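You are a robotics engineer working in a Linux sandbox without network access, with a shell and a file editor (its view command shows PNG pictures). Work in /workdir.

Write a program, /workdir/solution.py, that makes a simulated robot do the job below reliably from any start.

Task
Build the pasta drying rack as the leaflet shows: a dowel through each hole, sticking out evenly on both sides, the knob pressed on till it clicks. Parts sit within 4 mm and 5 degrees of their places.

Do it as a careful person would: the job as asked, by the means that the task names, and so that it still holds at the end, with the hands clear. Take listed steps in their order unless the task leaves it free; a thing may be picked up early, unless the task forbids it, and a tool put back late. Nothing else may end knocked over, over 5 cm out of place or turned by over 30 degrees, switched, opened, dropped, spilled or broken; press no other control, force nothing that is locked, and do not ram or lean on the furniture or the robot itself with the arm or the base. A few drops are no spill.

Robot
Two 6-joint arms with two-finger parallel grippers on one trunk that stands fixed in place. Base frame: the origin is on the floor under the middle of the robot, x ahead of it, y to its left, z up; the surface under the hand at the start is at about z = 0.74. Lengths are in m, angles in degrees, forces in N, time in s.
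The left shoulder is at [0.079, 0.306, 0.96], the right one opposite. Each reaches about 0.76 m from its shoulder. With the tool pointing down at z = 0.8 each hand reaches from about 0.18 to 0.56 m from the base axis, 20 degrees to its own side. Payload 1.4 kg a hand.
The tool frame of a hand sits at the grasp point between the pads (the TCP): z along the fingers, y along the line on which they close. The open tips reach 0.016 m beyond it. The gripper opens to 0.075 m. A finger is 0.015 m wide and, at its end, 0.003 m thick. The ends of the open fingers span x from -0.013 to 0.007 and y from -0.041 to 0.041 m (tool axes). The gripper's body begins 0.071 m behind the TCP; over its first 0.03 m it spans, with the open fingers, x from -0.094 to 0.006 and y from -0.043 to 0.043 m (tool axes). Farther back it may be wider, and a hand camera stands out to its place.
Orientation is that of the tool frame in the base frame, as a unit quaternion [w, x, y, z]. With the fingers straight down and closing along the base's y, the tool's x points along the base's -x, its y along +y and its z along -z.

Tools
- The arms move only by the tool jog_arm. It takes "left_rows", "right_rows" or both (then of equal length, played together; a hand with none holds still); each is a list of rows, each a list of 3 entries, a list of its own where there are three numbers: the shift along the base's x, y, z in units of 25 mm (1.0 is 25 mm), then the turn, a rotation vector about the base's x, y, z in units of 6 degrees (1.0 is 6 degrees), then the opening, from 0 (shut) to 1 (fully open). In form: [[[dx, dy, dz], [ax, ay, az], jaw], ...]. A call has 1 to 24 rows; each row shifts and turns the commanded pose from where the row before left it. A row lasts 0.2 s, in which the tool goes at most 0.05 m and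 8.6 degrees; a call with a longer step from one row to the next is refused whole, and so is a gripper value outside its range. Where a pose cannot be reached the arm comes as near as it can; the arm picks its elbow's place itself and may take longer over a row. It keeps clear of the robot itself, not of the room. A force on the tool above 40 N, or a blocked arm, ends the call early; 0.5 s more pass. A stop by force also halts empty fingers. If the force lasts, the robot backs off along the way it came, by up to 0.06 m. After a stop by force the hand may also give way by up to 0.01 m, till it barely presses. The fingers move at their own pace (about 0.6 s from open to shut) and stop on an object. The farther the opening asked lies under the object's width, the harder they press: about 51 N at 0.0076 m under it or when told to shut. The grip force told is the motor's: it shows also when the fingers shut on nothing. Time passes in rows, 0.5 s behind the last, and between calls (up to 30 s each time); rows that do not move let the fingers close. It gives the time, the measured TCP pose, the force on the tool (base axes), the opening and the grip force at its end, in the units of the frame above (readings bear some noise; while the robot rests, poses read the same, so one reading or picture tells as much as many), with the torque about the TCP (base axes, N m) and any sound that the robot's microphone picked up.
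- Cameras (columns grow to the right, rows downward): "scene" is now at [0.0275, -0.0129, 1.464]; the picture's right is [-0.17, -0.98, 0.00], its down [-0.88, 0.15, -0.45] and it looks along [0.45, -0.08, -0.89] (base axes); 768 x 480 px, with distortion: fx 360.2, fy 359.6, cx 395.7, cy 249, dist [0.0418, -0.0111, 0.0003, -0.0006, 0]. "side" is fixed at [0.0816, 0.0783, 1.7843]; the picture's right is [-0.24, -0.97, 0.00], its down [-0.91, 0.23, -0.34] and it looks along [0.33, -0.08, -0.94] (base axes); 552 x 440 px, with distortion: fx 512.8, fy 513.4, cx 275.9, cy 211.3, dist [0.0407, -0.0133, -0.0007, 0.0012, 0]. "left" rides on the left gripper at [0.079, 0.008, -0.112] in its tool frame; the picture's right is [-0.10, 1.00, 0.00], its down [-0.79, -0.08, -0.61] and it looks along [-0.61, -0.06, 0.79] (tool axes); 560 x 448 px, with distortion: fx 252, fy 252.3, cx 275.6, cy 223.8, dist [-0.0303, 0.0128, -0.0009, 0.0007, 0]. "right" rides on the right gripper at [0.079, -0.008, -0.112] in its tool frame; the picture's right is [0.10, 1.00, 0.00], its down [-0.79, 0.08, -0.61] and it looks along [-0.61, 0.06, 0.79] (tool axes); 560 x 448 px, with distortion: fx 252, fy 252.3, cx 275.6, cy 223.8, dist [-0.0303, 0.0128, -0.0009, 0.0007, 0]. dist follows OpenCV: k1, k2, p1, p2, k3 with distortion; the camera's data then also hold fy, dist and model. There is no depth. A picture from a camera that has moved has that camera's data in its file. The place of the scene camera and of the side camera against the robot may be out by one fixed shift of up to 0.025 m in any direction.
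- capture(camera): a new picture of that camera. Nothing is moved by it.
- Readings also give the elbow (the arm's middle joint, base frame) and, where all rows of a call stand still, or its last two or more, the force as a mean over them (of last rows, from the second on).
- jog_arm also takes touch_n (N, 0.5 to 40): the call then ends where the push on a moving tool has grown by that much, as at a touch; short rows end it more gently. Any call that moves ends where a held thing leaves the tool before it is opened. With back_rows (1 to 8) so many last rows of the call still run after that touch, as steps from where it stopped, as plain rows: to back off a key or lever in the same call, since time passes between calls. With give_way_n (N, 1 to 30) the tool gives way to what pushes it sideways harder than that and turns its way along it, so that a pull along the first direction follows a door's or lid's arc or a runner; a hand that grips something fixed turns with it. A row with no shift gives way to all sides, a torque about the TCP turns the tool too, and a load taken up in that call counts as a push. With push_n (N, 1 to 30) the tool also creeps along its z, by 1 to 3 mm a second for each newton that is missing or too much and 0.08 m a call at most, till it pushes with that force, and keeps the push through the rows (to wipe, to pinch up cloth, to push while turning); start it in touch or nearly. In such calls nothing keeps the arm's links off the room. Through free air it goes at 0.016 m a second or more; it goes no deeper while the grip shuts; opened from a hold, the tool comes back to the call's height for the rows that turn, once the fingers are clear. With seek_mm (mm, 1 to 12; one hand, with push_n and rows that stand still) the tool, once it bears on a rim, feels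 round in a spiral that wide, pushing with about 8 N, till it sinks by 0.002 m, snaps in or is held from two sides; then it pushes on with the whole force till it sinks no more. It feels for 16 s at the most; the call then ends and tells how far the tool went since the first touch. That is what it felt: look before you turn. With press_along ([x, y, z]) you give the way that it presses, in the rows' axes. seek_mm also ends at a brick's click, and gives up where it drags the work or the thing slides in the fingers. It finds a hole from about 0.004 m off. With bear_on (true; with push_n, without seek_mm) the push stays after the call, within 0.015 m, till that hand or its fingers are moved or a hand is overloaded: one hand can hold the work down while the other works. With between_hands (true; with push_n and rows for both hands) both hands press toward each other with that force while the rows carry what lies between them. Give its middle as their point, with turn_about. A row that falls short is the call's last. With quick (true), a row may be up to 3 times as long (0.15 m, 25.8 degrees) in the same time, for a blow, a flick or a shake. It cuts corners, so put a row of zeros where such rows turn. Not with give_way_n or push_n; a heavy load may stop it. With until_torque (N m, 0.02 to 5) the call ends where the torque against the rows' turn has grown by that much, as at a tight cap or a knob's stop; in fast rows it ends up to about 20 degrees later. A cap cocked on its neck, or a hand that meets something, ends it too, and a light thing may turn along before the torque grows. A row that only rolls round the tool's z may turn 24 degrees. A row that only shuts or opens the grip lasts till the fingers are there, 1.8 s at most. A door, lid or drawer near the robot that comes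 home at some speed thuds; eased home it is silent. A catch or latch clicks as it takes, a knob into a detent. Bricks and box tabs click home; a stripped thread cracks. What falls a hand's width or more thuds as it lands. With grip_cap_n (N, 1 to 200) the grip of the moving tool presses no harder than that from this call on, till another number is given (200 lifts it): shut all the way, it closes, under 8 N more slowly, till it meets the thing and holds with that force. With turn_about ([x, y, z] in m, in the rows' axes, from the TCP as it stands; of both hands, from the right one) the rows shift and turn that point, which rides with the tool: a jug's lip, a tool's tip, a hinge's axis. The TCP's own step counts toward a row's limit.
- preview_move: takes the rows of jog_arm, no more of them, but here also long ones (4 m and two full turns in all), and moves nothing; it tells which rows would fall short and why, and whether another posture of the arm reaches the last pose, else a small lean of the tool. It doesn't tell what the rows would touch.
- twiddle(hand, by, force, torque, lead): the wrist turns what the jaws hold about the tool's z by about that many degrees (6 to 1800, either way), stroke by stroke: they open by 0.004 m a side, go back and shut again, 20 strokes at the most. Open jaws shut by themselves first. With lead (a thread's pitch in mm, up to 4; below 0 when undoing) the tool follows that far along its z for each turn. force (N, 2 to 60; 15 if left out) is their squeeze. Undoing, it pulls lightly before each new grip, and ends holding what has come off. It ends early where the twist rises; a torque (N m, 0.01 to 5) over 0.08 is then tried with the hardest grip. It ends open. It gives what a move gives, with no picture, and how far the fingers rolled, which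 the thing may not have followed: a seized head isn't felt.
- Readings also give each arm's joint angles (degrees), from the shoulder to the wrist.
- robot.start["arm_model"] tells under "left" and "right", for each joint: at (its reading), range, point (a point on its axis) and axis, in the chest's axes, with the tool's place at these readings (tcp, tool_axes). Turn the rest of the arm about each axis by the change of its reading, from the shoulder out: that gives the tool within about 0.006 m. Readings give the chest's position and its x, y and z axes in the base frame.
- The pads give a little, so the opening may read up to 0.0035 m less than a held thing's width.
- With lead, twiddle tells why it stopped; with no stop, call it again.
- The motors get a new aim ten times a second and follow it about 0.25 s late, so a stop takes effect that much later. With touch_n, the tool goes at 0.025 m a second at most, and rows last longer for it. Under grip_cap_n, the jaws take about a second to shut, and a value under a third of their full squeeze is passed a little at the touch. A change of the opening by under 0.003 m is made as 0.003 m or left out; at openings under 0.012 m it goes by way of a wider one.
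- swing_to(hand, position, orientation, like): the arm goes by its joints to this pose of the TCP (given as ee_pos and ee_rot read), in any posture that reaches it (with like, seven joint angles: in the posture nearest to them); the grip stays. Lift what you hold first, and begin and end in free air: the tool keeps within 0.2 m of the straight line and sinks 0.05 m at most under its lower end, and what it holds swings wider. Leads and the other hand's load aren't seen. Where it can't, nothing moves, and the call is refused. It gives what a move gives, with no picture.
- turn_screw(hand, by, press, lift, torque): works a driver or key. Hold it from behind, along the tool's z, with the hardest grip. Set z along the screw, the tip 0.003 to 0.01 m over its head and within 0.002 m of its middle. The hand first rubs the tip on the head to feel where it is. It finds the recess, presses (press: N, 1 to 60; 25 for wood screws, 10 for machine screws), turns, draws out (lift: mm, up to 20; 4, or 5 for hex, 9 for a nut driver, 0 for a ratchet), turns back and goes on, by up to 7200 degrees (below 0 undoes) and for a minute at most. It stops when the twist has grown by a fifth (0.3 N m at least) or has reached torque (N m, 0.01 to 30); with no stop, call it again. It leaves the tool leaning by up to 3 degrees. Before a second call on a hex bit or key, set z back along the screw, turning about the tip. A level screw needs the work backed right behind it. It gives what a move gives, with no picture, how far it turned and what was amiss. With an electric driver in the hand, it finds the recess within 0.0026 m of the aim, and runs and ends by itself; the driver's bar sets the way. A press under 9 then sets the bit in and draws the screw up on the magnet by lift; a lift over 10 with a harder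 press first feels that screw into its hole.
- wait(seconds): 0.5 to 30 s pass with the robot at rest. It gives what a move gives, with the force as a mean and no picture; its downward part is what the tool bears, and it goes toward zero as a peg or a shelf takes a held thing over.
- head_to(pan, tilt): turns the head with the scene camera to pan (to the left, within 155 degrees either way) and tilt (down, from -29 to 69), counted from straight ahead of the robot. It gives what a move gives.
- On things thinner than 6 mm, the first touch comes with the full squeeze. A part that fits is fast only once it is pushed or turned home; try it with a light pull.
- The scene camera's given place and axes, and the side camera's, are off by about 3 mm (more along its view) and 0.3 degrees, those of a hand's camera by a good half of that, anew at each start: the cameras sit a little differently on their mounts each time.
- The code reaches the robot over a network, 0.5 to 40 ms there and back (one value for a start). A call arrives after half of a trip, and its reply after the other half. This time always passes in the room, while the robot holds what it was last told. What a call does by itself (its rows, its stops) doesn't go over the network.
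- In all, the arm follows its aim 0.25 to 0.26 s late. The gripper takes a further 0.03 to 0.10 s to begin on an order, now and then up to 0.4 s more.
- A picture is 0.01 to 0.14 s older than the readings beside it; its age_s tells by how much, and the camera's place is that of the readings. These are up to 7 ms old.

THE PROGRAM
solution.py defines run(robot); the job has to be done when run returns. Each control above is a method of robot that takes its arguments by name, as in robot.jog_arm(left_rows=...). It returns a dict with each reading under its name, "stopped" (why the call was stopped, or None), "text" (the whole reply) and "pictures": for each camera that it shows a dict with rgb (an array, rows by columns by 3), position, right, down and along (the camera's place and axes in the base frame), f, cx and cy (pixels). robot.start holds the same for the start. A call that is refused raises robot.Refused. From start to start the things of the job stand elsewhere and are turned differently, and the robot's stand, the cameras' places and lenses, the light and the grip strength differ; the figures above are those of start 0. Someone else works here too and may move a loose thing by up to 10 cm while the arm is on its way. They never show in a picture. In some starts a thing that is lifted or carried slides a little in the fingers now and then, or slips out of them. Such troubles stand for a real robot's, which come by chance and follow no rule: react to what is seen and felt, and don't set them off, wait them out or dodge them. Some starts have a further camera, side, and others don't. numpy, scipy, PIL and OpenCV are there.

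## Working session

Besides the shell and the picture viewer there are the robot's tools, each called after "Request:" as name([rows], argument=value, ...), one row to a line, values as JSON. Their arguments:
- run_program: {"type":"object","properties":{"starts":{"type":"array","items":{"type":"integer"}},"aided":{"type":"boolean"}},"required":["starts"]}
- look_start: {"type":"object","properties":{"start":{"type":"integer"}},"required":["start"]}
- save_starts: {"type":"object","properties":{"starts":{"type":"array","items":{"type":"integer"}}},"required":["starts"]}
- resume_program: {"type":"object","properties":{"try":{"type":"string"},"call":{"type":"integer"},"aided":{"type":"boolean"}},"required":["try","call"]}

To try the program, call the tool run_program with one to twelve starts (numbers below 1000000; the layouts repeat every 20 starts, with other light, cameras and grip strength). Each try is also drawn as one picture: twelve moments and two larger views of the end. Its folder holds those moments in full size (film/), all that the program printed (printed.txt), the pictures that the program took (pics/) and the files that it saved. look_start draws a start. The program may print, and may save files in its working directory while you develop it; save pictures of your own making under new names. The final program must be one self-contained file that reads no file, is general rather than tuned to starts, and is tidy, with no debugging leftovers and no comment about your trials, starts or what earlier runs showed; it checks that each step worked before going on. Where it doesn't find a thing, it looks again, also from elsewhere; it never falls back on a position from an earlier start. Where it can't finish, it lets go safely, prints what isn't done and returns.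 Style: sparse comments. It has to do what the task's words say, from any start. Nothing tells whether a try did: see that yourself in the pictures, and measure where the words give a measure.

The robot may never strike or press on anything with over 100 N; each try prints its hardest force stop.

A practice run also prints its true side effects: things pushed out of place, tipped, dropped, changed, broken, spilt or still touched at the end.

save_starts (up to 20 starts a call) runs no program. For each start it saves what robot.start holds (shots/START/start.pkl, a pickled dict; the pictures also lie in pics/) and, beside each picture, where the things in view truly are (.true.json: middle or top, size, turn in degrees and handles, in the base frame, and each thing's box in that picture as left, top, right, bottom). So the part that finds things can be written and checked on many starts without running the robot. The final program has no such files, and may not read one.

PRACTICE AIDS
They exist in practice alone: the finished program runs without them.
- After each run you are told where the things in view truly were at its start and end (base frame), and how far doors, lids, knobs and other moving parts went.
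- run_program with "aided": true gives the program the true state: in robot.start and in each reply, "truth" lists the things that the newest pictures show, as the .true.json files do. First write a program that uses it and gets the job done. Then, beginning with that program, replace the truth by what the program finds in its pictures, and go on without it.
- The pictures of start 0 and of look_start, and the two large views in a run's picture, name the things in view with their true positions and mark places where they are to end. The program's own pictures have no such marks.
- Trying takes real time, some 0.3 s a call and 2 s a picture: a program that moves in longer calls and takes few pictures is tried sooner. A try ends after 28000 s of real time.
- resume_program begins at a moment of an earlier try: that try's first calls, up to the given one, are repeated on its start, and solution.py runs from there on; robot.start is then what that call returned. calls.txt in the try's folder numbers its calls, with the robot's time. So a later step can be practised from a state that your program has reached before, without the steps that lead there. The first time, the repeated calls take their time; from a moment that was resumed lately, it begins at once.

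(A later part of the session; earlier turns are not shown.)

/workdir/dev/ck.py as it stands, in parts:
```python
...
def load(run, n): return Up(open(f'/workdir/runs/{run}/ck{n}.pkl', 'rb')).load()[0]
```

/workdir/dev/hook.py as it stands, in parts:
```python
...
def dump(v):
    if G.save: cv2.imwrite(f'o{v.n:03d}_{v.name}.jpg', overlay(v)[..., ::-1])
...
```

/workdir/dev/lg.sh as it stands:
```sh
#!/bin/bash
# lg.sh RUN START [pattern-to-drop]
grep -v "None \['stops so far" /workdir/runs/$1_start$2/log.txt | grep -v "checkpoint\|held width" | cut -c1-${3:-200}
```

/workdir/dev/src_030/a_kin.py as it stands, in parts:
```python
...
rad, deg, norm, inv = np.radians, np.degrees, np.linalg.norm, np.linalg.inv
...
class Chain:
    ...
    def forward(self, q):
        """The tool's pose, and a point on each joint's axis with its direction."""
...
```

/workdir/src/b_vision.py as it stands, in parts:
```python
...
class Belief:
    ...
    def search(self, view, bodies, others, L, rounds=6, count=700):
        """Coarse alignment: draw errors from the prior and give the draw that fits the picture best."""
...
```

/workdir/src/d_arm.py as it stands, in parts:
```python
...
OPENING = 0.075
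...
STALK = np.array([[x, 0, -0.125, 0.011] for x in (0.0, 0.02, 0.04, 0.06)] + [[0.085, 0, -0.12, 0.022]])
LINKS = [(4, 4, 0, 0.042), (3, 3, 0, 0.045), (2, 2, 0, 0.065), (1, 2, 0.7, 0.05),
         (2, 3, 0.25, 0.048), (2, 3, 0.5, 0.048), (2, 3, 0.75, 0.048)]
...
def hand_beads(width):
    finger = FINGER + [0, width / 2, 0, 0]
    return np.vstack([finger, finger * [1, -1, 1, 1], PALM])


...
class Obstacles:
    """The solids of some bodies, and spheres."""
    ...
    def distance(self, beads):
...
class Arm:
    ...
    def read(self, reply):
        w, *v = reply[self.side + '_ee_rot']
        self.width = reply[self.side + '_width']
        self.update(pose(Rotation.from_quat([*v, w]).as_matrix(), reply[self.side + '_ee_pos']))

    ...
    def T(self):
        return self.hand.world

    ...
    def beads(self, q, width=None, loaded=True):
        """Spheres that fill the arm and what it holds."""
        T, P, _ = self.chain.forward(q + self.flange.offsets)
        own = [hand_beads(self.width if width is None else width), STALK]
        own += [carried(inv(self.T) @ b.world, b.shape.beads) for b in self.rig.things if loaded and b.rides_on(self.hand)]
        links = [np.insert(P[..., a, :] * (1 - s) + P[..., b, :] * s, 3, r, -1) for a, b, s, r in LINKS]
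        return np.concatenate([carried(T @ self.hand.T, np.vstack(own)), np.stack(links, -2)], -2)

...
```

```bash
cd /workdir; sed -n 331,600p src/f_job.py
```

```text
            if best[0] == 12:
                break
        return best[1]

    def draw_post_near(self):
        """From far out the post can't be taken at an angle that lets the wrist stand it upright."""
        self.empty_hands()
        grasp = self.post.world @ HANDLING[POST].grasps.reshape(4, 4, -1, 4, 4)[:, 1, 2]
        grasp = grasp[grasp[:, 2, 2].argmin()]
        places = self.post.T @ shift(-np.outer([0.06, 0.045, 0.03], Z))
        places = places[self.footing(self.post, places) > 0]
        if len(places) and max(arm.chain.margin(arm.joints(grasp)) for arm in self.arms) < 0:
            self.move(self.post, places[0])

    def empty_hands(self):
        for arm in self.arms:
            if arm.load:
                self.set_aside(arm)

    def place_foot(self):
        self.empty_hands()
        spot, self.first = self.choose_spot()
        if spot is self.foot.T:
            return
        if Obstacles([Body(spot, None, FOOT)]).distance(carried(self.knob.T, KNOB.beads)) < 0.012:
            place = self.knob_place(spot)
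            if place is None:
                raise Trouble('there is no room for the knob')
            self.move(self.knob, place)
        self.move(self.foot, spot)
        if norm(self.foot.place - spot[:3, 3]) > 0.01 or abs(self.foot.T[:3, 0] @ spot[:3, 1]) > 0.1:
            raise Trouble('the foot came to stand off its spot')

    def clear_knob(self):
        """Move the knob if the finished rack would bar the way to it."""
        now = self.knob_comfort(self.foot.T, self.knob.T) if self.knob.parent is None else 30
        if now < 3:
            self.empty_hands()
            place = self.knob_place(self.foot.T)
            if place is not None and self.knob_comfort(self.foot.T, place) > max(now + 3, 0):
                self.move(self.knob, place)

    def set_post(self):
        if self.post.parent is self.foot:
            return
        plan = self.fetch([self.post], self.foot, SEATED)
        arm, bodies = plan.arm, [self.post, self.foot]
        self.enter(plan, self.foot, [(-0.003, 0), (0, 0.07)])
        for _ in range(4):
            arm.shift(-0.008 * Z, 0.003)
            self.jostle()
            self.slacken(self.post, 0.5, 0.3)
            self.confirm([arm.other], bodies)
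            if gap(self.post.world, self.foot.world @ plan.seat)[2] < 0.0015:
                break
        else:
            arm.shift(0.06 * Z, 0.008)
            raise Trouble('the post sticks in the foot')
        arm.shift(gap(arm.told, arm.aim)[2] * Z)
        self.release(arm, self.foot)
        self.post.T = plan.seat
        self.belief.forget(self.post, spread([0.5, 0.5, 0.3], 1))
        self.confirm([arm.other], bodies)

    def offset(self, k):
        """The move that would leave the dowel in hole k sticking out evenly."""
        axis = self.post.world[:3, :3] @ hole_axis(k)
        return axis * ((apply(self.post.world, HOLES[k] * Z) - self.holes[k].place) @ axis)

    def steer(self, arm, k, way, short, dip):
        """The hand's move that brings the dowel this near the middle of the upright post, on a dipping line."""
        T, centre = arm.load.world, apply(self.foot.world, self.post.T[:3, 3] + HOLES[k] * Z)
        way = unit(way - rad(dip) * Z)
        R = rot(np.cross(T[:3, 0], way) * np.sign(T[:3, 0] @ way)) @ T[:3, :3]
        lean = (apply(self.post.world, HOLES[k] * Z) - centre) @ way if dip else 0
        return arm.error(pose(R, centre + way * (lean - short)) @ inv(arm.load.T))

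    def slide(self, arm, k):
        """Move the held dowel to the middle, watching whether it runs through the post or takes the rack along."""
        dowel, dip, last = self.holes[k], DIP, 0 * X
        bodies = [dowel, self.post, self.foot]
        for _ in range(16):
            before = self.offset(k)
            way, step = unit(before * [1, 1, 0]), min(norm(before), 0.025)
            if norm(before) < (0.001 if before @ last > 0 else 0.0017):
                return arm.shift(self.steer(arm, k, way, 0, 0), 0.002)
            if way @ last <= 0:
                arm.shift(self.steer(arm, k, way, norm(before), dip), 0.004, 0)
            arm.shift(self.steer(arm, k, way, norm(before) - step, dip)[:3], 0.005)
            self.jostle()
            self.belief.loosen(self.foot, spread([200 * step, 0, 0], 0, np.c_[way, np.cross(Z, way), Z]))
            self.slacken(dowel, 0.3, 0.15)
            astray = self.observe([self.picture(arm.other)], bodies)
            lag, last = step if astray else step - (before - self.offset(k)) @ way, way
            if lag > 0.011:
                arm.shift(-lag * way, 0.005)
                self.jostle()
                self.confirm([arm.other], bodies)
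                dip, last = min(dip + 1, 4), 0 * X
        raise Trouble(f'dowel {k + 1} sticks in its hole')

    def regrip(self, k):
        """Take hold of the dowel in hole k near its longer end, with the other hand's camera watching."""
        dowel, how, d = self.holes[k], HANDLING[DOWEL], self.offset(k)
        if dowel.world[:3, 0] @ d < 0:
            dowel.T = dowel.T @ spin(Z, 180)
        grasps = (spin(X, np.arange(0, 360, 15))[:, None] @ how.grasps).reshape(-1, 4, 4)
        T = shift(np.outer([0, 0.5, 1], d)) @ (dowel.world @ grasps)[:, None]
        T = np.concatenate([T, T[:, ::2] @ shift(-HOVER * Z)], 1)
        comfort = np.array([arm.comfort(T, arm.obstacles([dowel]), how.opening) for arm in self.arms])
        a, g = np.unravel_index((comfort + 3 * T[:, 0, 2, 2] ** 2).argmax(), comfort.shape)
        if comfort[a, g] < 0:
            raise Trouble(f'dowel {k + 1} cannot be reached')
        self.grasp(self.arms[a], dowel, lambda: dowel.world @ grasps[g], -T[g, 0, :3, 2])
        return self.arms[a], T[g]

    def measure(self, cameras, dowels):
        """Look where these threaded dowels lie in their holes."""
        for dowel in dowels:
            self.unsettle(dowel)
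        self.confirm(cameras, [self.foot] + self.rack)

    def measure_row(self, row):
        """Look squarely at the dowels of one direction, from two places."""
        axis, middle = self.post.world[:3, :3] @ hole_axis(row), apply(self.post.world, HOLES[row::2].mean() * Z)
        points = middle + np.array([a * axis + b * Z for a, b in ((0, 0), (-0.145, 0.07), (0.145, 0.07), (-0.145, -0.07), (0.145, -0.07))])
        for arm in self.arms:
            arm.other.park()
            Q, eyes = arm.viewpoints(points, 0.25, 0.36)
            sides = unit(eyes - middle)
            arm.visit(Q, -2 * abs(sides @ axis) - abs(sides[:, 2] - 0.4) - 2 * norm(eyes - middle, axis=1))
            self.jostle()
            self.measure([arm], [d for d in self.holes[row::2] if d])

    def centre(self, k, arm, poses=None):
        """Slide the held dowel to the middle of hole k and let go; with poses, first bring up a camera clear of them."""
        dowel, way = self.holes[k], unit(self.offset(k))
        try:
            if poses is not None:
                mouth = apply(self.post.world, HOLES[k] * Z) - POST_HALF * way
                next(self.watch(arm, mouth + [way * a + Z * b for a, b in DOWEL_SIGHTS[::2]], way, poses))
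                self.confirm([arm.other], [dowel, self.post, self.foot])
            self.slide(arm, k)
        finally:
            inside = norm((dowel.place - self.post.place) @ way) < DOWEL_HALF - 0.005
            if inside and arm.load:
                self.release(arm, self.post)
            elif inside:
                self.missing.remove(dowel)
                self.holes[k], dowel.parent, dowel.T = dowel, self.post, inv(self.post.world) @ dowel.world
                self.belief.forget(dowel, spread([12, 1, 1], 1, dowel.T[:3, :3]))
            elif arm.load:
                self.holes[k] = None
                arm.shift(-0.04 * way, 0.006)
        self.measure([arm.other, None], [dowel])

    def thread(self, k, within):
        if self.holes[k] is None:
            self.clear_knob()
            plan = self.fetch(self.spare_dowels(), self.post, threaded(k), self.first.other if k % 2 else self.first)
            self.enter(plan, self.post, DOWEL_SIGHTS)
            self.holes[k] = plan.body
            self.centre(k, plan.arm)
        for _ in range(3):
            if norm(self.offset(k)) > within:
                self.measure_row(k % 2)
            if norm(self.offset(k)) <= within:
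                return
            self.centre(k, *self.regrip(k))
        raise Trouble(f'dowel {k + 1} is not in the middle')

    def uneven(self):
        return [k for k, dowel in enumerate(self.holes) if dowel is None or norm(self.offset(k)) > EVEN]

    def even_out(self):
        """Measure all dowels and set right those that have shifted."""
        for _ in range(4):
            self.measure_row(0)
            self.measure_row(1)
            if not self.uneven():
                return
            for k in self.uneven():
                self.thread(k, 0.8 * EVEN)
        raise Trouble('the dowels keep shifting')

    def press_knob(self):
        if self.clicked:
            return
        plan = self.fetch([self.knob], self.post, CAPPED)
        arm, self.sounds = plan.arm, []
        self.enter(plan, self.post, [(0.007, 0), (0.05, 0)])
        steady = arm.told
        try:
            for _ in range(14):
                if any(word in ''.join(self.sounds) for word in ('snap', 'click')):
                    self.clicked = True
                    break
                arm.bear(-3 * Z, steady)
        finally:
            arm.shift(gap(arm.told, arm.aim), 0.008)
            if arm.load and not self.clicked:
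                arm.shift(0.03 * Z, 0.006)
        if not self.clicked:
            raise Trouble('the knob did not click')
        self.release(arm, self.post)

    def attempt(self, step, *arguments):
        for tries_left in range(4, -1, -1):
            try:
                return step(*arguments)
            except Trouble:
                if not tries_left:
                    raise
            with suppress(Trouble):
                self.recover()

    def recover(self):
        self.call('wait', seconds=1.5)
        with suppress(Slipped):
            self.feel()
        for arm in self.arms:
            try:
                arm.park()
            except Trouble:
                arm.back_off()
        self.survey()

    def build(self):
        self.attempt(self.get_ready)
        self.attempt(self.survey)
        self.attempt(self.calibrate)
        self.attempt(self.furnish)
        self.attempt(self.draw_post_near)
        self.attempt(self.place_foot)
        self.attempt(self.set_post)
        for k in range(len(HOLES)):
            self.attempt(self.thread, k, 2 * EVEN)
        self.attempt(self.even_out)
        self.attempt(self.press_knob)
        self.attempt(self.even_out)
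        self.attempt(self.get_ready)

    def give_up(self, trouble):
        for step in (self.empty_hands, self.empty_hands, self.get_ready):
            with suppress(Trouble):
                step()
        undone = ['the post is not in the foot'] * (self.post.parent is not self.foot)
        undone += [f'dowel {k + 1} is uneven' if self.holes[k] else f'hole {k + 1} has no dowel' for k in self.uneven()]
        undone += ['the knob is not on'] * (self.knob.parent is not self.post)
        undone += [f'the {arm.side} hand found no safe place to let go' for arm in self.arms if arm.load]
        print(f'Stopped because {trouble}. Not done: {"; ".join(undone) or "the last check"}.')


def run(robot):
    job = Job(robot)
    try:
        job.build()
    except Trouble as trouble:
        job.give_up(trouble)
```

```bash
cd /workdir; cat dev/exp15.py; cat dev/ck.py; python - <<'E'
import pickle, collections, re
out = pickle.load(open('runs/036_start5/prev.pkl','rb'))
print(len(out))
for s,Q,t in out[:4]: print(s, Q.shape, t)
print(collections.Counter(re.sub(r'[\d.\-]+','#',t) for s,Q,t in out).most_common(12))
E
```

```text
def run(robot):
    job = Job(robot); job.get_ready()
    rng = np.random.default_rng(1); out = []
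    obst = Obstacles(job.fixtures[1:])
    while len(out) < 1200:
        arm = job.arms[len(out) % 2]
        R = turn(Z, rng.uniform(-180, 180)) @ turn(Y, rng.uniform(0, 100)) @ turn(Z, rng.uniform(-180, 180)) @ DOWN
        T = pose(R, [rng.uniform(0.15, 0.32), rng.uniform(-0.4, 0.4), rng.uniform(0.75, 0.95)])
        q = arm.chain.inverse(T)
        if arm.chain.margin(q) < 6 or norm(gap(arm.chain.forward(q)[0], T)) > 1e-3: continue
        b = arm.beads(q); d = obst.distance(b)
        if not -0.005 < d < 0.05 or headroom(b) < -0.04: continue
        q1 = arm.chain.inverse(shift([0.06, 0, 0.05]) @ T)
        Q = np.vstack([np.linspace(arm.q, q1, 9)[1:], np.linspace(q1, q, 9)[1:]])
        if arm.chain.margin(Q).min() < 3 or obst.distance(arm.beads(Q[:8])).min() < 0.04: continue
        try: r = robot.preview_move(**arm.rows(list(arm.chain.forward(Q)[0])))
        except robot.Refused as e: continue
        out.append((arm.side, Q, r['text']))
    pickle.dump(out, open('prev.pkl', 'wb'))
import glob, pickle, sys
exec(''.join(open(f).read() for f in sorted(glob.glob('/workdir/src/[a-f]_*.py'))))
np.set_printoptions(precision=2, suppress=True, linewidth=170)
class Up(pickle.Unpickler):
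    def persistent_load(self, n): return None if n == 'robot' else globals()[n]
def load(run, n): return Up(open(f'/workdir/runs/{run}/ck{n}.pkl', 'rb')).load()[0]
1200
left (16, 6) every row is in reach
right (16, 6) right hand would fall short: row 16 (row 16: the arm would meet the robot's body; short by 0.007 m and 0.0 degrees; no clear posture reaches the last pose from here; it does with the tool turned by [-12.0, 9.0, -1.0] degrees about the base axes)
left (16, 6) every row is in reach
right (16, 6) every row is in reach
[('every row is in reach', 1035), ("right hand would fall short: row # (row #: the arm would meet the robot's body; short by # m and # degrees; no clear posture reaches the last pose from here; it does with the tool turned by [#, #, #] degrees about the base axes)", 40), ("left hand would fall short: row # (row #: the arm would meet the robot's body; short by # m and # degrees; no clear posture reaches the last pose from here; it does with the tool turned by [#, #, #] degrees about the base axes)", 39), ("right hand would fall short: row #, # (row #: the arm would meet the robot's body; short by # m and # degrees; no clear posture reaches the last pose from here; it does with the tool turned by [#, #, #] degrees about the base axes)", 12), ("left hand would fall short: row # (row #: the arm would meet the robot's body; short by # m and # degrees; no clear posture reaches the last pose from here)", 9), ("left hand would fall short: row #, # (row #: the arm would meet the robot's body; short by # m and # degrees; no clear posture reaches the last pose from here; it does with the tool turned by [#, #, #] degrees about the base axes)", 7), ("left hand would fall short: row #, #, # (row #: the arm would meet the robot's body; short by # m and # degrees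; no clear posture reaches the last pose from here; it does with the tool turned by [#, #, #] degrees about the base axes)", 7), ("right hand would fall short: row #, #, # (row #: the arm would meet the robot's body; short by # m and # degrees; no clear posture reaches the last pose from here; it does with the tool turned by [#, #, #] degrees about the base axes)", 6), ("left hand would fall short: row #, # (row #: the arm would meet the robot's body; short by # m and # degrees; no clear posture reaches the last pose from here)", 5), ("right hand would fall short: row #, # (row #: the arm would meet the robot's body; short by # m and # degrees; no clear posture reaches the last pose from here)", 4), ("left hand would fall short: row #, #, #, #, # (row #: the arm would meet the robot's body; short by # m and # degrees; no clear posture reaches the last pose from here; it does with the tool turned by [#, #, #] degrees about the base axes)", 4), ("right hand would fall short: row #, #, #, # (row #: the arm would meet the robot's body; short by # m and # degrees; no clear posture reaches the last pose from here; it does with the tool turned by [#, #, #] degrees about the base axes)", 4)]
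```

```bash
cd /workdir; cat > dev/an31.py <<'E'
exec(open('/workdir/dev/ck.py').read())
import re
job = load('035_start5', 1); arms = {a.side: a for a in job.arms}
out = pickle.load(open('/workdir/runs/036_start5/prev.pkl', 'rb'))
S, Qs, L = [], [], []
for s, Q, t in out:
    m = re.findall(r'row (\d+): ([^;]*);', t)
    first = re.search(r'fall short: row (\d+)', t)
    if first and 'robot' not in t: print(t); continue
    n = int(first.group(1)) if first else 17
    for k in range(8, min(n, 17)):
        S.append(s); Qs.append(Q[k-1]); L.append(0)
    if first: S.append(s); Qs.append(Q[n-1]); L.append(1)
S, Qs, L = np.array(S), np.array(Qs), np.array(L)
B = np.zeros((len(L),) + job.arms[0].beads(Qs[0], OPENING).shape); T = np.zeros((len(L), 4, 4))
for s, a in arms.items():
    B[S == s] = a.beads(Qs[S == s], OPENING); T[S == s] = a.chain.forward(Qs[S == s])[0]
obst = Obstacles(job.fixtures[1:3])
D = obst.distance(B[:, :, None]) * 1e3
print(len(L), L.sum(), B.shape)
d = D.min(1); k = D.argmin(1)
pickle.dump((S, Qs, L, B, T), open('/workdir/dev/self.pkl', 'wb'))
own = np.vstack([hand_beads(OPENING), STALK])
for j in np.unique(k):
    m = k == j
    print(j, own[j] * 1e3 if j < len(own) else LINKS[j - len(own)], 'n', m.sum(), 'bad', np.sort(d[m & (L == 1)]).round(0)[-12:], 'ok min', np.sort(d[m & (L == 0)]).round(0)[:6])
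E
python dev/an31.py
```

```text
left hand would fall short: row 16 (row 16: the arm would meet the other arm; short by 0.004 m and 0.0 degrees; no clear posture reaches the last pose from here; it does with the tool turned by [-12.0, -1.0, -9.0] degrees about the base axes)
10579 164 (10579, 37, 4)
0 [-3.  39.5  6.   9. ] n 1810 bad [38. 40. 41. 44. 46. 49. 50. 52. 63. 63. 64. 91.] ok min [1. 2. 2. 2. 2. 3.]
1 [-6.  39.5 -8.  12. ] n 107 bad [-4. -3. -2.  2.] ok min [0. 2. 5. 5. 5. 6.]
2 [-14.   41.5 -26.   17. ] n 141 bad [-4. -3. -2. -1.  1.  5.] ok min [1. 3. 5. 5. 5. 7.]
3 [-12.   47.5 -48.   18. ] n 139 bad [-1.  3.  3.  4. 29.] ok min [ 5. 11. 12. 13. 14. 15.]
4 [-40.   45.5 -50.   18. ] n 42 bad [-5. -4.] ok min [ 2.  3.  3.  5.  5. 11.]
5 [-12.   51.5 -68.   20. ] n 382 bad [-5. -4. -4.  0.  3. 16. 59.] ok min [-1. -0.  3.  4.  4.  4.]
6 [-46.   51.5 -68.   20. ] n 60 bad [] ok min [ 1.  9.  9. 15. 16. 21.]
7 [-78.   49.5 -68.   20. ] n 764 bad [-4. -4. -4. -3. -2. -2. -0.  0.  4.  5.  6. 15.] ok min [-0.  0.  0.  3.  4.  4.]
8 [ -3.  -39.5   6.    9. ] n 1542 bad [ 36.  41.  41.  51.  54.  57.  59.  61.  63.  80.  84. 105.] ok min [0. 0. 0. 1. 1. 1.]
9 [ -6.  -39.5  -8.   12. ] n 95 bad [-3. -1. -1.  1.  6.] ok min [0. 3. 6. 7. 7. 9.]
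10 [-14.  -41.5 -26.   17. ] n 127 bad [-5. -3. -1.  1.  5.  7. 33.] ok min [1. 4. 4. 6. 8. 8.]
11 [-12.  -47.5 -48.   18. ] n 207 bad [0. 6. 7.] ok min [ 3.  4.  5.  6.  7. 10.]
12 [-40.  -45.5 -50.   18. ] n 47 bad [-1.  4.  6.] ok min [ 7.  8. 12. 13. 13. 14.]
13 [-12.  -51.5 -68.   20. ] n 387 bad [-3. -3. -3. -2. -1.  1. 21.] ok min [1. 5. 6. 7. 7. 7.]
14 [-46.  -51.5 -68.   20. ] n 84 bad [-1.] ok min [-0.  3.  8.  9. 12. 13.]
15 [-78.  -49.5 -68.   20. ] n 699 bad [-4. -1.  1.  5. 32. 41.] ok min [-1.  1.  2.  3.  3.  3.]
19 [-73. -33. -82.  22.] n 10 bad [] ok min [23. 23. 30. 31. 38. 38.]
20 [-73.   0. -82.  22.] n 13 bad [2.] ok min [ 4.  8.  9. 25. 34. 43.]
21 [-73.  33. -82.  22.] n 5 bad [] ok min [21. 29. 37. 46. 63.]
23 [ -44.    0. -145.   34.] n 10 bad [] ok min [35. 40. 42. 49. 58. 67.]
24 [ -44.    0. -185.   34.] n 33 bad [] ok min [20. 23. 25. 30. 32. 38.]
29 [  85.    0. -120.   22.] n 2775 bad [-1. -1.  3. 10. 11. 13. 28. 72. 75. 76. 86. 93.] ok min [-5. -4. -4. -3. -3. -3.]
30 (4, 4, 0, 0.042) n 49 bad [54.] ok min [-4.  3.  6.  7.  8. 10.]
31 (3, 3, 0, 0.045) n 51 bad [47.] ok min [14. 15. 18. 23. 23. 23.]
32 (2, 2, 0, 0.065) n 499 bad [67. 76.] ok min [ 1.  9. 14. 15. 16. 17.]
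33 (1, 2, 0.7, 0.05) n 3 bad [] ok min [83. 84. 86.]
34 (2, 3, 0.25, 0.048) n 124 bad [] ok min [20. 22. 22. 24. 25. 25.]
35 (2, 3, 0.5, 0.048) n 242 bad [] ok min [ 3.  6.  8. 10. 12. 13.]
36 (2, 3, 0.75, 0.048) n 132 bad [] ok min [0. 0. 6. 6. 7. 7.]
```

```bash
cd /workdir; cat > dev/an32.py <<'E'
exec(open('/workdir/dev/ck.py').read())
job = load('035_start5', 1); arms = {a.side: a for a in job.arms}
S, Qs, L, B, T = pickle.load(open('/workdir/dev/self.pkl', 'rb'))
obst = Obstacles(job.fixtures[1:3])
D = obst.distance(B[:, :, None]) * 1e3
d = D.min(1); k = D.argmin(1)
for i in np.flatnonzero((L == 1) & (d > 7)):
    print(S[i][0], '%.0f' % d[i], k[i], deg(Qs[i]).round(0), 'tcp', (T[i, :3, 3] * 1e3).round(0), 'z', T[i, :3, 2], 'x', T[i, :3, 0], 'cam', (B[i, 29, :3] * 1e3).round(0))
print(job.arms[0].chain.base, job.arms[0].chain.limits * 57.3)
E
python dev/an32.py
```

```text
r 52 0 [ -1. -40. 141.  76.  84. -91.] tcp [ 176. -328.  931.] z [ 0.06  0.11 -0.99] x [ 0.   -0.99 -0.11] cam [ 169. -426. 1041.]
l 14 8 [-11.  -7. 143.  51. 108.  -8.] tcp [179. 380. 865.] z [-0.17  0.27 -0.95] x [-0.99 -0.05  0.16] cam [115. 343. 992.]
r 51 8 [-48. -16. 134.  66.  57. -14.] tcp [ 208. -345.  936.] z [ 0.37  0.4  -0.84] x [-0.8   0.6  -0.06] cam [  97. -342. 1031.]
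l 23 8 [ 36. -31. 145.  66. 105.  59.] tcp [155. 238. 899.] z [ 0.17  0.2  -0.97] x [-0.9  -0.36 -0.23] cam [ 58. 184. 995.]
r 19 0 [ 13. -20. 143.  65.  98. -38.] tcp [ 170. -326.  898.] z [-0.1  -0.16 -0.98] x [-0.62 -0.76  0.19] cam [ 129. -371. 1032.]
l 28 29 [  2.  -1. 152.  27.  92.  12.] tcp [211. 290. 796.] z [ 0.04  0.03 -1.  ] x [-0.98 -0.18 -0.04] cam [123. 271. 912.]
r 50 0 [ 29. -30. 151.  63. 121. -85.] tcp [ 218. -353.  922.] z [ 0.2  -0.47 -0.86] x [ 0.36 -0.78  0.52] cam [ 224. -363. 1069.]
r 32 15 [-47. -14. 153.  71.  44.  45.] tcp [ 196. -240.  939.] z [ 0.28  0.75 -0.6 ] x [0.12 0.59 0.8 ] cam [ 173. -280. 1079.]
l 16 8 [ 48. -22. 143.  63. 111.  -8.] tcp [177. 268. 907.] z [ 0.23  0.29 -0.93] x [-0.55  0.82  0.12] cam [ 103.  303. 1029.]
r 19 0 [   8.  -32.  150.   59.   92. -109.] tcp [ 217. -326.  886.] z [ 0.06 -0.03 -1.  ] x [ 0.45 -0.89  0.05] cam [ 248. -398. 1010.]
r 34 0 [  4. -47. 148.  58.  94. -50.] tcp [ 200. -336.  918.] z [ 0.36 -0.05 -0.93] x [-0.57 -0.8  -0.18] cam [ 109. -399. 1015.]
r 76 32 [-52. -40. 144.  43.  48.  -6.] tcp [ 252. -371.  968.] z [ 0.78  0.1  -0.62] x [-0.55  0.58 -0.6 ] cam [ 111. -333.  991.]
r 47 31 [ 73.  -9. 133.  80. 122.  10.] tcp [ 164. -242.  952.] z [ 0.41 -0.49 -0.77] x [-0.41 -0.85  0.32] cam [  80. -256. 1072.]
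r 76 29 [ -8. -46. 151.  29. 108.  14.] tcp [ 274. -371.  944.] z [ 0.64 -0.4  -0.66] x [-0.58  0.31 -0.75] cam [ 147. -297.  960.]
l 32 0 [-50. -34. 145.  68.  88.  98.] tcp [186. 371. 910.] z [ 0.04 -0.01 -1.  ] x [ 0.85 -0.52  0.04] cam [ 252.  328. 1033.]
r 61 8 [-35. -22. 138.  69.  51. -38.] tcp [ 201. -294.  934.] z [ 0.3   0.56 -0.77] x [-0.94  0.07 -0.32] cam [  84. -355.  999.]
l 19 0 [-30. -29. 145.  68.  95.  87.] tcp [177. 334. 893.] z [-0.1   0.04 -0.99] x [ 0.45 -0.89 -0.08] cam [ 228.  254. 1005.]
l 31 0 [ -1. -31. 143.  62.  80.  17.] tcp [179. 262. 913.] z [ 0.11 -0.16 -0.98] x [-0.95 -0.31 -0.06] cam [  85.  255. 1026.]
r 63 0 [ 14. -30. 137.  79.  91. -77.] tcp [ 169. -319.  935.] z [-0.12 -0.04 -0.99] x [ 0.02 -1.    0.04] cam [ 185. -400. 1057.]
l 57 8 [ -5. -58. 148.  68.  54. -99.] tcp [202. 248. 949.] z [ 0.37 -0.57 -0.74] x [ 0.3   0.82 -0.48] cam [184. 386. 997.]
r 16 0 [ 33. -51. 158.  38.  78. -23.] tcp [ 193. -190.  892.] z [ 0.35  0.48 -0.8 ] x [-0.39 -0.7  -0.6 ] cam [ 118. -308.  937.]
r 7 0 [ 55. -24. 144.  46.  99.  24.] tcp [ 165. -163.  884.] z [ 0.26  0.11 -0.96] x [-0.83 -0.48 -0.27] cam [  64. -217.  976.]
r 91 0 [ 21. -25. 138.  54. 116.  23.] tcp [ 236. -295.  924.] z [ 0.34 -0.34 -0.88] x [-0.93  0.03 -0.37] cam [ 117. -252.  998.]
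r 7 10 [-65.  15. 137.  50.  52. -47.] tcp [ 188. -395.  828.] z [ 0.42  0.54 -0.73] x [-0.87  0.48 -0.15] cam [  63. -419.  903.]
l 29 8 [ 25. -37. 151.  45.  64. -26.] tcp [180. 184. 896.] z [ 0.12 -0.53 -0.84] x [-0.53  0.68 -0.51] cam [121. 305. 954.]
l 41 15 [-29.   0. 143.  73.  64.  75.] tcp [187. 244. 904.] z [-0.26 -0.63 -0.73] x [ 0.45 -0.75  0.49] cam [ 257.  257. 1033.]
r 29 3 [ 76. -31. 159.  23. 143. -14.] tcp [ 234. -184.  917.] z [ 0.85  0.08 -0.53] x [-0.09 -0.95 -0.3 ] cam [ 124. -275.  955.]
l 54 30 [ 76. -36. 148.  37. 146.  27.] tcp [224. 161. 956.] z [ 0.87 -0.08 -0.49] x [-0.39  0.5  -0.77] cam [ 86. 213. 949.]
l 30 8 [ 68. -13. 146.  62. 137.  -1.] tcp [207. 262. 924.] z [ 0.61  0.44 -0.66] x [-0.36  0.9   0.26] cam [ 103.  286. 1026.]
l 12 8 [ 21.   8. 144.  41.  94.  17.] tcp [180. 251. 809.] z [-0.19  0.14 -0.97] x [-0.98  0.05  0.2 ] cam [119. 239. 942.]
l 63 0 [-18. -27. 140.  71.  78. 110.] tcp [224. 272. 927.] z [ 0.   -0.23 -0.97] x [ 0.62 -0.76  0.18] cam [ 276.  234. 1059.]
r 84 8 [-17. -49. 143.  52. 106.  26.] tcp [ 213. -376.  955.] z [ 0.43 -0.42 -0.8 ] x [-0.53  0.6  -0.6 ] cam [ 116. -275. 1000.]
r 10 8 [-56. -29. 148.  62.  86.  70.] tcp [ 168. -369.  887.] z [ 0.04  0.05 -1.  ] x [0.6  0.8  0.06] cam [ 214. -307. 1012.]
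r 41 8 [ 26. -33. 146.  62.  74. 102.] tcp [ 156. -155.  920.] z [-0.05  0.29 -0.96] x [-0.25  0.92  0.29] cam [ 141. -111. 1059.]
l 59 8 [ 31. -58. 145.  68.  88. -83.] tcp [195. 263. 951.] z [ 0.35 -0.25 -0.9 ] x [ 0.43  0.9  -0.08] cam [ 190.  369. 1052.]
r 23 0 [ 49. -11. 135.  70. 109.  13.] tcp [ 164. -250.  914.] z [ 0.1  -0.39 -0.92] x [-0.8  -0.58  0.16] cam [  85. -252. 1038.]
r 10 29 [-10.   4. 159.  11.  47.   6.] tcp [ 221. -210.  809.] z [ 0.19  0.65 -0.73] x [-0.97  0.25 -0.03] cam [ 115. -268.  894.]
l 40 0 [-33. -19. 140.  73.  83. 102.] tcp [200. 315. 905.] z [-0.14 -0.23 -0.96] x [ 0.71 -0.7   0.06] cam [ 277.  283. 1026.]
l 80 8 [   5.  -45.  143.   66.  107. -104.] tcp [220. 376. 962.] z [ 0.28  0.27 -0.92] x [0.23 0.91 0.34] cam [ 206.  420. 1101.]
r 75 29 [ -5. -36. 148.  35. 121.  18.] tcp [ 255. -389.  927.] z [ 0.43 -0.54 -0.72] x [-0.69  0.32 -0.65] cam [ 146. -296.  959.]
r 41 0 [  7.  -1. 141.  49. 120.   3.] tcp [ 210. -363.  864.] z [-0.07 -0.51 -0.86] x [-0.99 -0.08  0.13] cam [ 135. -308.  978.]
r 21 13 [-49. -13. 157.  33.  31.  20.] tcp [ 250. -290.  905.] z [ 0.66  0.54 -0.52] x [-0.5   0.83  0.24] cam [ 129. -284.  988.]
r 27 8 [-31. -20. 143.  71.  87.  81.] tcp [ 174. -309.  895.] z [-0.18  0.17 -0.97] x [0.39 0.92 0.08] cam [ 229. -251. 1018.]
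r 7 0 [ 33.  -9. 138.  63.  95.  -3.] tcp [ 165. -250.  887.] z [-0.12 -0.18 -0.98] x [-0.79 -0.57  0.2 ] cam [ 112. -277. 1022.]
r 34 0 [ 32. -46. 150.  62. 100. -84.] tcp [ 212. -289.  917.] z [ 0.29 -0.02 -0.96] x [ 0.4  -0.91  0.14] cam [ 210. -364. 1043.]
l 67 32 [-45. -50. 147.  66.  65.  86.] tcp [227. 310. 962.] z [ 0.5  -0.11 -0.86] x [ 0.49 -0.78  0.39] cam [ 210.  257. 1098.]
l 33 10 [105. -48. 164.  58. 152. -12.] tcp [196. 220. 938.] z [ 0.85 -0.27 -0.46] x [0.35 0.93 0.09] cam [ 124.  332. 1001.]
r 17 8 [  4. -52. 155.  53. 106.  63.] tcp [ 206. -297.  894.] z [ 0.41 -0.24 -0.88] x [-0.38  0.83 -0.41] cam [ 124. -197.  965.]
r 13 29 [-26.  -7. 158.  17.  71.   3.] tcp [ 231. -320.  802.] z [ 0.32  0.2  -0.93] x [-0.86  0.47 -0.19] cam [ 120. -305.  897.]
r 64 0 [ 61. -31. 139.  56. 125.   1.] tcp [ 214. -215.  951.] z [ 0.61 -0.08 -0.79] x [-0.47 -0.84 -0.27] cam [ 101. -276. 1023.]
r 36 8 [-21.  -3. 141.  70.  70. 103.] tcp [ 211. -254.  886.] z [-0.28  0.48 -0.83] x [0.66 0.72 0.19] cam [ 301. -250. 1003.]
l 11 29 [ -8.   4. 155.  21.  91.  -5.] tcp [194. 325. 775.] z [-0.    0.02 -1.  ] x [-1.   -0.05  0.  ] cam [110. 319. 895.]
r 49 0 [ 19. -23. 138.  75.  96. -22.] tcp [ 151. -303.  928.] z [-0.12 -0.15 -0.98] x [-0.73 -0.65  0.19] cam [ 104. -341. 1062.]
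r 105 8 [-30. -32. 139.  54.  51.  -6.] tcp [ 246. -292.  960.] z [ 0.53  0.42 -0.74] x [-0.84  0.39 -0.38] cam [ 111. -309. 1016.]
l 72 29 [ 34.  -3. 137.  65. 154.  47.] tcp [250. 334. 939.] z [ 0.39  0.82 -0.41] x [-0.89  0.22 -0.39] cam [127. 254. 956.]
l 38 0 [-37.  -8. 137.  61.  59. -21.] tcp [209. 322. 902.] z [ 0.2  -0.5  -0.84] x [-0.94 -0.34 -0.02] cam [ 105.  353. 1001.]
l 54 8 [  8. -19. 138.  56.  87.   3.] tcp [211. 268. 900.] z [ 0.08 -0.07 -0.99] x [-0.99  0.08 -0.09] cam [ 117.  283. 1012.]
l 41 8 [ 49. -22. 136.  59. 109.   4.] tcp [200. 214. 925.] z [ 0.32  0.11 -0.94] x [-0.7   0.7  -0.16] cam [ 102.  260. 1024.]
l 8 0 [ 38. -41. 153.  59. 112.  54.] tcp [164. 257. 879.] z [ 0.35  0.21 -0.91] x [-0.88 -0.26 -0.39] cam [ 47. 210. 956.]
l 24 0 [ 31. -36. 148.  63.  86. 101.] tcp [154. 178. 904.] z [ 0.04 -0.11 -0.99] x [-0.36 -0.93  0.09] cam [ 119.  112. 1031.]
r 15 7 [ 89.  -3. 149.  72. 142.   1.] tcp [ 192. -254.  943.] z [ 0.78 -0.39 -0.48] x [-0.03 -0.8   0.6 ] cam [  96. -275. 1052.]
l 44 0 [-20. -31. 142.  71.  88. 108.] tcp [210. 302. 916.] z [-0.01 -0.05 -1.  ] x [ 0.61 -0.79  0.03] cam [ 264.  241. 1038.]
l 63 8 [ 20. -19. 137.  58. 118.   9.] tcp [223. 316. 918.] z [ 0.2   0.42 -0.88] x [-0.97  0.21 -0.13] cam [ 116.  283. 1014.]
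r 86 29 [ 43. -44. 148.  36. 137.  16.] tcp [ 272. -260.  975.] z [ 0.82 -0.24 -0.51] x [-0.57 -0.26 -0.78] cam [ 126. -253.  970.]
r 37 0 [-10.  -7. 146.  42.  96. -11.] tcp [ 202. -353.  840.] z [-0.02 -0.11 -0.99] x [-1.   -0.01  0.03] cam [ 120. -341.  962.]
r 16 5 [-20.  -4. 157.  26.  79. -22.] tcp [ 189. -332.  792.] z [ 0.08  0.17 -0.98] x [-1.   -0.02 -0.09] cam [  94. -354.  903.]
r 93 29 [ 30. -51. 145.  45. 139.  34.] tcp [ 260. -311.  989.] z [ 0.74 -0.44 -0.5 ] x [-0.49  0.15 -0.86] cam [ 129. -246.  977.]
l 46 0 [  8.  -3. 143.  44. 102.  13.] tcp [213. 302. 840.] z [-0.03  0.21 -0.98] x [-1.   -0.08  0.02] cam [132. 270. 959.]
r 21 8 [-35. -32. 146.  63.  88.  57.] tcp [ 180. -332.  900.] z [ 0.06  0.   -1.  ] x [0.03 1.   0.01] cam [ 176. -248. 1021.]
r 59 5 [ 20. -42. 161.  26. 128. -20.] tcp [ 255. -352.  908.] z [ 0.63 -0.43 -0.64] x [-0.75 -0.56 -0.36] cam [ 116. -348.  954.]
[0.06 0.3  0.92] [[-148.01  173.01]
 [ -88.01  118.01]
 [   2.    175.01]
 [ -88.01   88.01]
 [   2.    178.01]
 [-118.01  118.01]]
```

```bash
cd /workdir; cat > dev/an33.py <<'E'
exec(open('/workdir/dev/ck.py').read())
from scipy.optimize import minimize
job = load('035_start5', 1); arms = {a.side: a for a in job.arms}
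S, Qs, L, B, T = pickle.load(open('/workdir/dev/self.pkl', 'rb'))
P = np.zeros((len(L), 6, 3))
for s, a in arms.items(): P[S == s] = a.chain.forward(Qs[S == s])[1]
print(P[0], deg(Qs[0]))
obst = Obstacles(job.fixtures[1:3])
D = obst.distance(B[:, :, None]) * 1e3
def seg(p, a, b):
    t = np.clip(((p - a[:, None]) * (b - a)[:, None]).sum(-1) / ((b - a) ** 2).sum(-1)[:, None], 0, 1)
    return norm(p - a[:, None] - t[..., None] * (b - a)[:, None], axis=-1), t
H = B[:, :32]
base = np.array([arms[s].chain.base for s in S])
dA, tA = seg(H[..., :3], base * [1, 1, 0] + [0, 0, 0.86], base * [1, 1, 0] + [0, 0, 0.96]); dA = (dA - H[..., 3]) * 1e3
dB, tB = seg(H[..., :3], P[:, 1], P[:, 2]); dB = (dB - H[..., 3]) * 1e3
far = D.min(1) > 8
for i in np.flatnonzero(far & (L == 1)):
    print('A %.0f b%d t%.1f | B %.0f b%d t%.2f | slab %.0f' % (dA[i].min(), dA[i].argmin(), tA[i, dA[i].argmin()], dB[i].min(), dB[i].argmin(), tB[i, dB[i].argmin()], D[i].min()))
ok = L == 0
print('ok A', np.sort(dA[ok].min(1))[:60:2].round(0)); print('ok B', np.sort(dB[ok].min(1))[:60:2].round(0))
E
python dev/an33.py
```

```text
[[0.06 0.3  0.92]
 [0.08 0.29 0.96]
 [0.12 0.28 1.22]
 [0.33 0.19 1.12]
 [0.37 0.17 1.05]
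 [0.33 0.18 1.01]] [ 22.68   9.33 117.81  51.96  77.16  49.47]
A 53 b3 t1.0 | B 35 b4 t0.00 | slab 52
A 55 b29 t1.0 | B 34 b29 t0.10 | slab 14
A 68 b29 t1.0 | B 32 b29 t0.22 | slab 51
A 59 b5 t1.0 | B 41 b5 t0.00 | slab 23
A 69 b5 t1.0 | B 49 b5 t0.00 | slab 19
A 47 b29 t0.5 | B 48 b29 t0.00 | slab 28
A 54 b7 t0.8 | B 38 b7 t0.00 | slab 50
A 43 b14 t0.8 | B 34 b14 t0.00 | slab 32
A 59 b29 t1.0 | B 25 b29 t0.23 | slab 16
A 58 b7 t0.9 | B 39 b7 t0.00 | slab 19
A 65 b5 t1.0 | B 45 b5 t0.00 | slab 34
A 47 b29 t1.0 | B 31 b29 t0.00 | slab 76
A 91 b0 t0.7 | B 24 b29 t0.40 | slab 47
A 66 b29 t1.0 | B 46 b29 t0.00 | slab 76
A 58 b7 t1.0 | B 39 b6 t0.00 | slab 32
A 50 b29 t1.0 | B 32 b29 t0.09 | slab 61
A 56 b5 t1.0 | B 37 b6 t0.00 | slab 19
A 62 b29 t1.0 | B 37 b29 t0.21 | slab 31
A 54 b2 t1.0 | B 36 b2 t0.00 | slab 63
A 55 b13 t1.0 | B 38 b13 t0.00 | slab 57
A 37 b29 t0.8 | B 29 b29 t0.00 | slab 16
A 61 b29 t1.0 | B 44 b29 t0.05 | slab 91
A 39 b29 t0.9 | B 23 b29 t0.00 | slab 29
A 56 b7 t0.8 | B 40 b7 t0.00 | slab 41
A 47 b29 t0.9 | B 38 b29 t0.00 | slab 29
A 69 b29 t0.9 | B 50 b29 t0.00 | slab 54
A 58 b29 t1.0 | B 20 b29 t0.24 | slab 30
A 63 b29 t0.8 | B 48 b29 t0.00 | slab 12
A 63 b7 t1.0 | B 44 b7 t0.00 | slab 63
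A 51 b29 t1.0 | B 40 b29 t0.02 | slab 84
A 57 b13 t0.9 | B 38 b13 t0.00 | slab 10
A 63 b15 t1.0 | B 43 b15 t0.00 | slab 41
A 52 b13 t1.0 | B 37 b13 t0.00 | slab 59
A 73 b29 t1.0 | B 27 b29 t0.27 | slab 23
A 42 b29 t0.3 | B 61 b29 t0.00 | slab 10
A 61 b7 t1.0 | B 43 b7 t0.00 | slab 40
A 61 b15 t1.0 | B 43 b15 t0.00 | slab 80
A 64 b29 t1.0 | B 44 b29 t0.00 | slab 75
A 55 b29 t1.0 | B 34 b29 t0.06 | slab 41
A 54 b29 t1.0 | B 43 b29 t0.09 | slab 21
A 56 b14 t1.0 | B 37 b14 t0.00 | slab 27
A 56 b6 t1.0 | B 36 b6 t0.00 | slab 34
A 58 b7 t1.0 | B 38 b7 t0.00 | slab 67
A 48 b26 t1.0 | B 34 b29 t0.29 | slab 33
A 61 b13 t0.9 | B 44 b13 t0.00 | slab 17
A 38 b29 t0.4 | B 54 b29 t0.00 | slab 13
A 57 b29 t1.0 | B 34 b29 t0.16 | slab 64
A 66 b15 t0.9 | B 47 b15 t0.00 | slab 36
A 31 b29 t0.4 | B 51 b29 t0.00 | slab 11
A 63 b0 t0.6 | B 49 b29 t0.34 | slab 49
A 54 b29 t1.0 | B 35 b29 t0.12 | slab 105
A 59 b29 t1.0 | B 39 b29 t0.00 | slab 72
A 59 b29 t1.0 | B 34 b29 t0.13 | slab 38
A 57 b29 t1.0 | B 32 b29 t0.14 | slab 54
A 64 b29 t1.0 | B 38 b29 t0.17 | slab 41
A 57 b7 t1.0 | B 38 b7 t0.00 | slab 24
A 56 b5 t0.8 | B 15 b29 t0.35 | slab 15
A 58 b7 t1.0 | B 40 b7 t0.00 | slab 44
A 58 b29 t1.0 | B 32 b29 t0.15 | slab 63
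A 60 b29 t1.0 | B 40 b29 t0.00 | slab 86
A 50 b29 t1.0 | B 33 b29 t0.00 | slab 37
A 42 b29 t0.4 | B 54 b29 t0.00 | slab 16
A 68 b29 t1.0 | B 48 b29 t0.00 | slab 93
A 56 b29 t1.0 | B 37 b29 t0.00 | slab 46
A 57 b13 t1.0 | B 37 b13 t0.00 | slab 21
A 52 b29 t0.9 | B 45 b29 t0.00 | slab 59
ok A [39. 44. 45. 46. 46. 47. 49. 50. 50. 52. 53. 54. 54. 54. 55. 55. 56. 57. 57. 57. 58. 58. 58. 60. 61. 61. 61. 61. 62. 62.]
ok B [25. 29. 31. 32. 34. 35. 36. 36. 38. 39. 39. 40. 40. 40. 41. 41. 41. 42. 42. 42. 43. 43. 44. 44. 44. 44. 44. 44. 45. 45.]
```

```bash
cd /workdir; cat >> dev/an33.py <<'E'
def tuck(SH, idx):
    C = np.stack([P[:, a] * (1 - s) + P[:, b] * s for a, b, s, r in SH], 1); r = np.array([s[3] for s in SH])
    h = B[:, idx]
    return 1e3 * (norm(h[:, :, None, :3] - C[:, None], axis=-1) - h[:, :, None, 3] - r).min((1, 2))
for SH in ([(0, 0, 0, .05), (1, 1, 0, .048), (1, 2, .15, .042), (1, 2, .3, .042)], [(0, 0, 0, .052), (1, 1, 0, .05), (1, 2, .17, .045), (1, 2, .35, .045)]):
  for idx in (list(range(30)), [3, 5, 7, 11, 13, 15, 29], [0, 5, 7, 8, 13, 15, 29]):
    t = tuck(SH, idx)
    print('bad', np.sort(t[far & (L == 1)])[-12:].round(0), 'ok<0', (t[ok] < 0).sum(), np.sort(t[ok])[:30:3].round(0))
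m = t > 5
print('slab bad', np.sort(D.min(1)[m & (L == 1)]).round(0))
E
python dev/an33.py | tail -9; dev/lg.sh 035 1 200 | tail -30
```

```text
bad [-3. -3. -3. -3. -2. -1. -1. -0.  0.  1.  2.  3.] ok<0 71 [-18. -12. -10.  -9.  -7.  -6.  -6.  -5.  -4.  -4.]
bad [-3. -3. -3. -3. -2. -1. -1. -0.  0.  1.  2.  3.] ok<0 63 [-18. -12. -10.  -9.  -7.  -6.  -4.  -4.  -4.  -3.]
bad [-3. -3. -3. -2. -1. -1. -0. -0.  0.  1.  2.  8.] ok<0 62 [-18. -12. -10.  -9.  -7.  -6.  -4.  -4.  -3.  -3.]
bad [-5. -5. -5. -5. -4. -3. -3. -2. -2. -1.  0.  1.] ok<0 95 [-20. -14. -12. -11. -11.  -8.  -8.  -7.  -6.  -6.]
bad [-5. -5. -5. -5. -4. -3. -3. -2. -2. -1.  0.  1.] ok<0 90 [-20. -14. -12. -11. -10.  -8.  -7.  -6.  -6.  -5.]
bad [-5. -5. -5. -4. -3. -3. -2. -2. -2. -1.  0.  4.] ok<0 89 [-20. -14. -12. -11. -10.  -8.  -7.  -6.  -5.  -5.]
slab bad [-5. -5. -5. -4. -4. -4. -4. -4. -4. -4. -4. -4. -4. -4. -4. -4. -4. -3. -3. -3. -3. -3. -3. -3. -3. -3. -3. -3. -3. -3. -2. -2. -2. -2. -2. -2. -1. -1. -1. -1. -1. -1.
 -1. -1. -1. -0.  0.  0.  0.  0.  0.  1.  1.  1.  1.  1.  2.  2.  2.  2.  2.  3.  3.  3.  3.  3.  3.  3.  4.  4.  4.  4.  4.  4.  4.  4.  5.  5.  5.  5.  5.  6.  6.  6.
  6.  7.  7.  7.]
 859.3    TRUE post [366. -89. 889.] 0:-1.4 1:0.0 2:-1.4 3:-0.7 4:-2.1 5:-0.7 6:-0.7 7:-1.4 | est -0.8 -0.5 -1.0 -0.9 -1.8 -0.6 -0.7 -0.9
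 859.3 STEP 17 press_knob
 859.3  pick k right grasp 6 comfort 18 [230.74 -68.68 755.99]
 859.3    preview says no right
 859.3    preview says no right
 859.3    preview says no right
 859.3 TROUBLE there is no free way for the right arm @ ['press_knob:1752', 'fetch:1458', 'pick:1416', 'grasp:1391', 'go:972']
 866.9    ERR 231 f [ -4. -14.   0.] k [-9. -6.  0.]
 866.9   find 231 missing []
 866.9  pick k right grasp 5 comfort 18 [232.49 -74.01 756.13]
 866.9    preview says no right
 866.9 TROUBLE there is no free way for the right arm @ ['press_knob:1752', 'fetch:1458', 'pick:1416', 'grasp:1391', 'go:972']
 873.0    ERR 232 f [ -5. -14.   0.] k [-9. -7.  0.]
 873.0   find 232 missing []
 873.0  pick k right grasp 4 comfort 16 [232.54 -74.08 756.13]
 873.0    preview says no right
 873.0 TROUBLE there is no free way for the right arm @ ['press_knob:1752', 'fetch:1458', 'pick:1416', 'grasp:1391', 'go:972']
 878.3    ERR 233 f [ -6. -14.   0.] k [-9. -7.  0.]
 878.3   find 233 missing []
 878.3  pick k right grasp 4 comfort 14 [232.57 -74.13 756.13]
 878.3    preview says no right
 878.3    preview says no right
 878.3    preview says no right
 878.3 TROUBLE there is no free way for the right arm @ ['press_knob:1752', 'fetch:1458', 'pick:1416', 'grasp:1391', 'go:972']
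 885.4    ERR 234 f [ -5. -14.   0.] k [-7. -9.  0.]
 885.4   find 234 missing []
 885.4  pick k right grasp 5 comfort 11 [232.58 -74.1  756.13]
 885.4    preview says no right
 885.4    preview says no right
 885.4 TROUBLE there is no free way for the right arm @ ['press_knob:1752', 'fetch:1458', 'pick:1416', 'grasp:1391', 'go:972']
```

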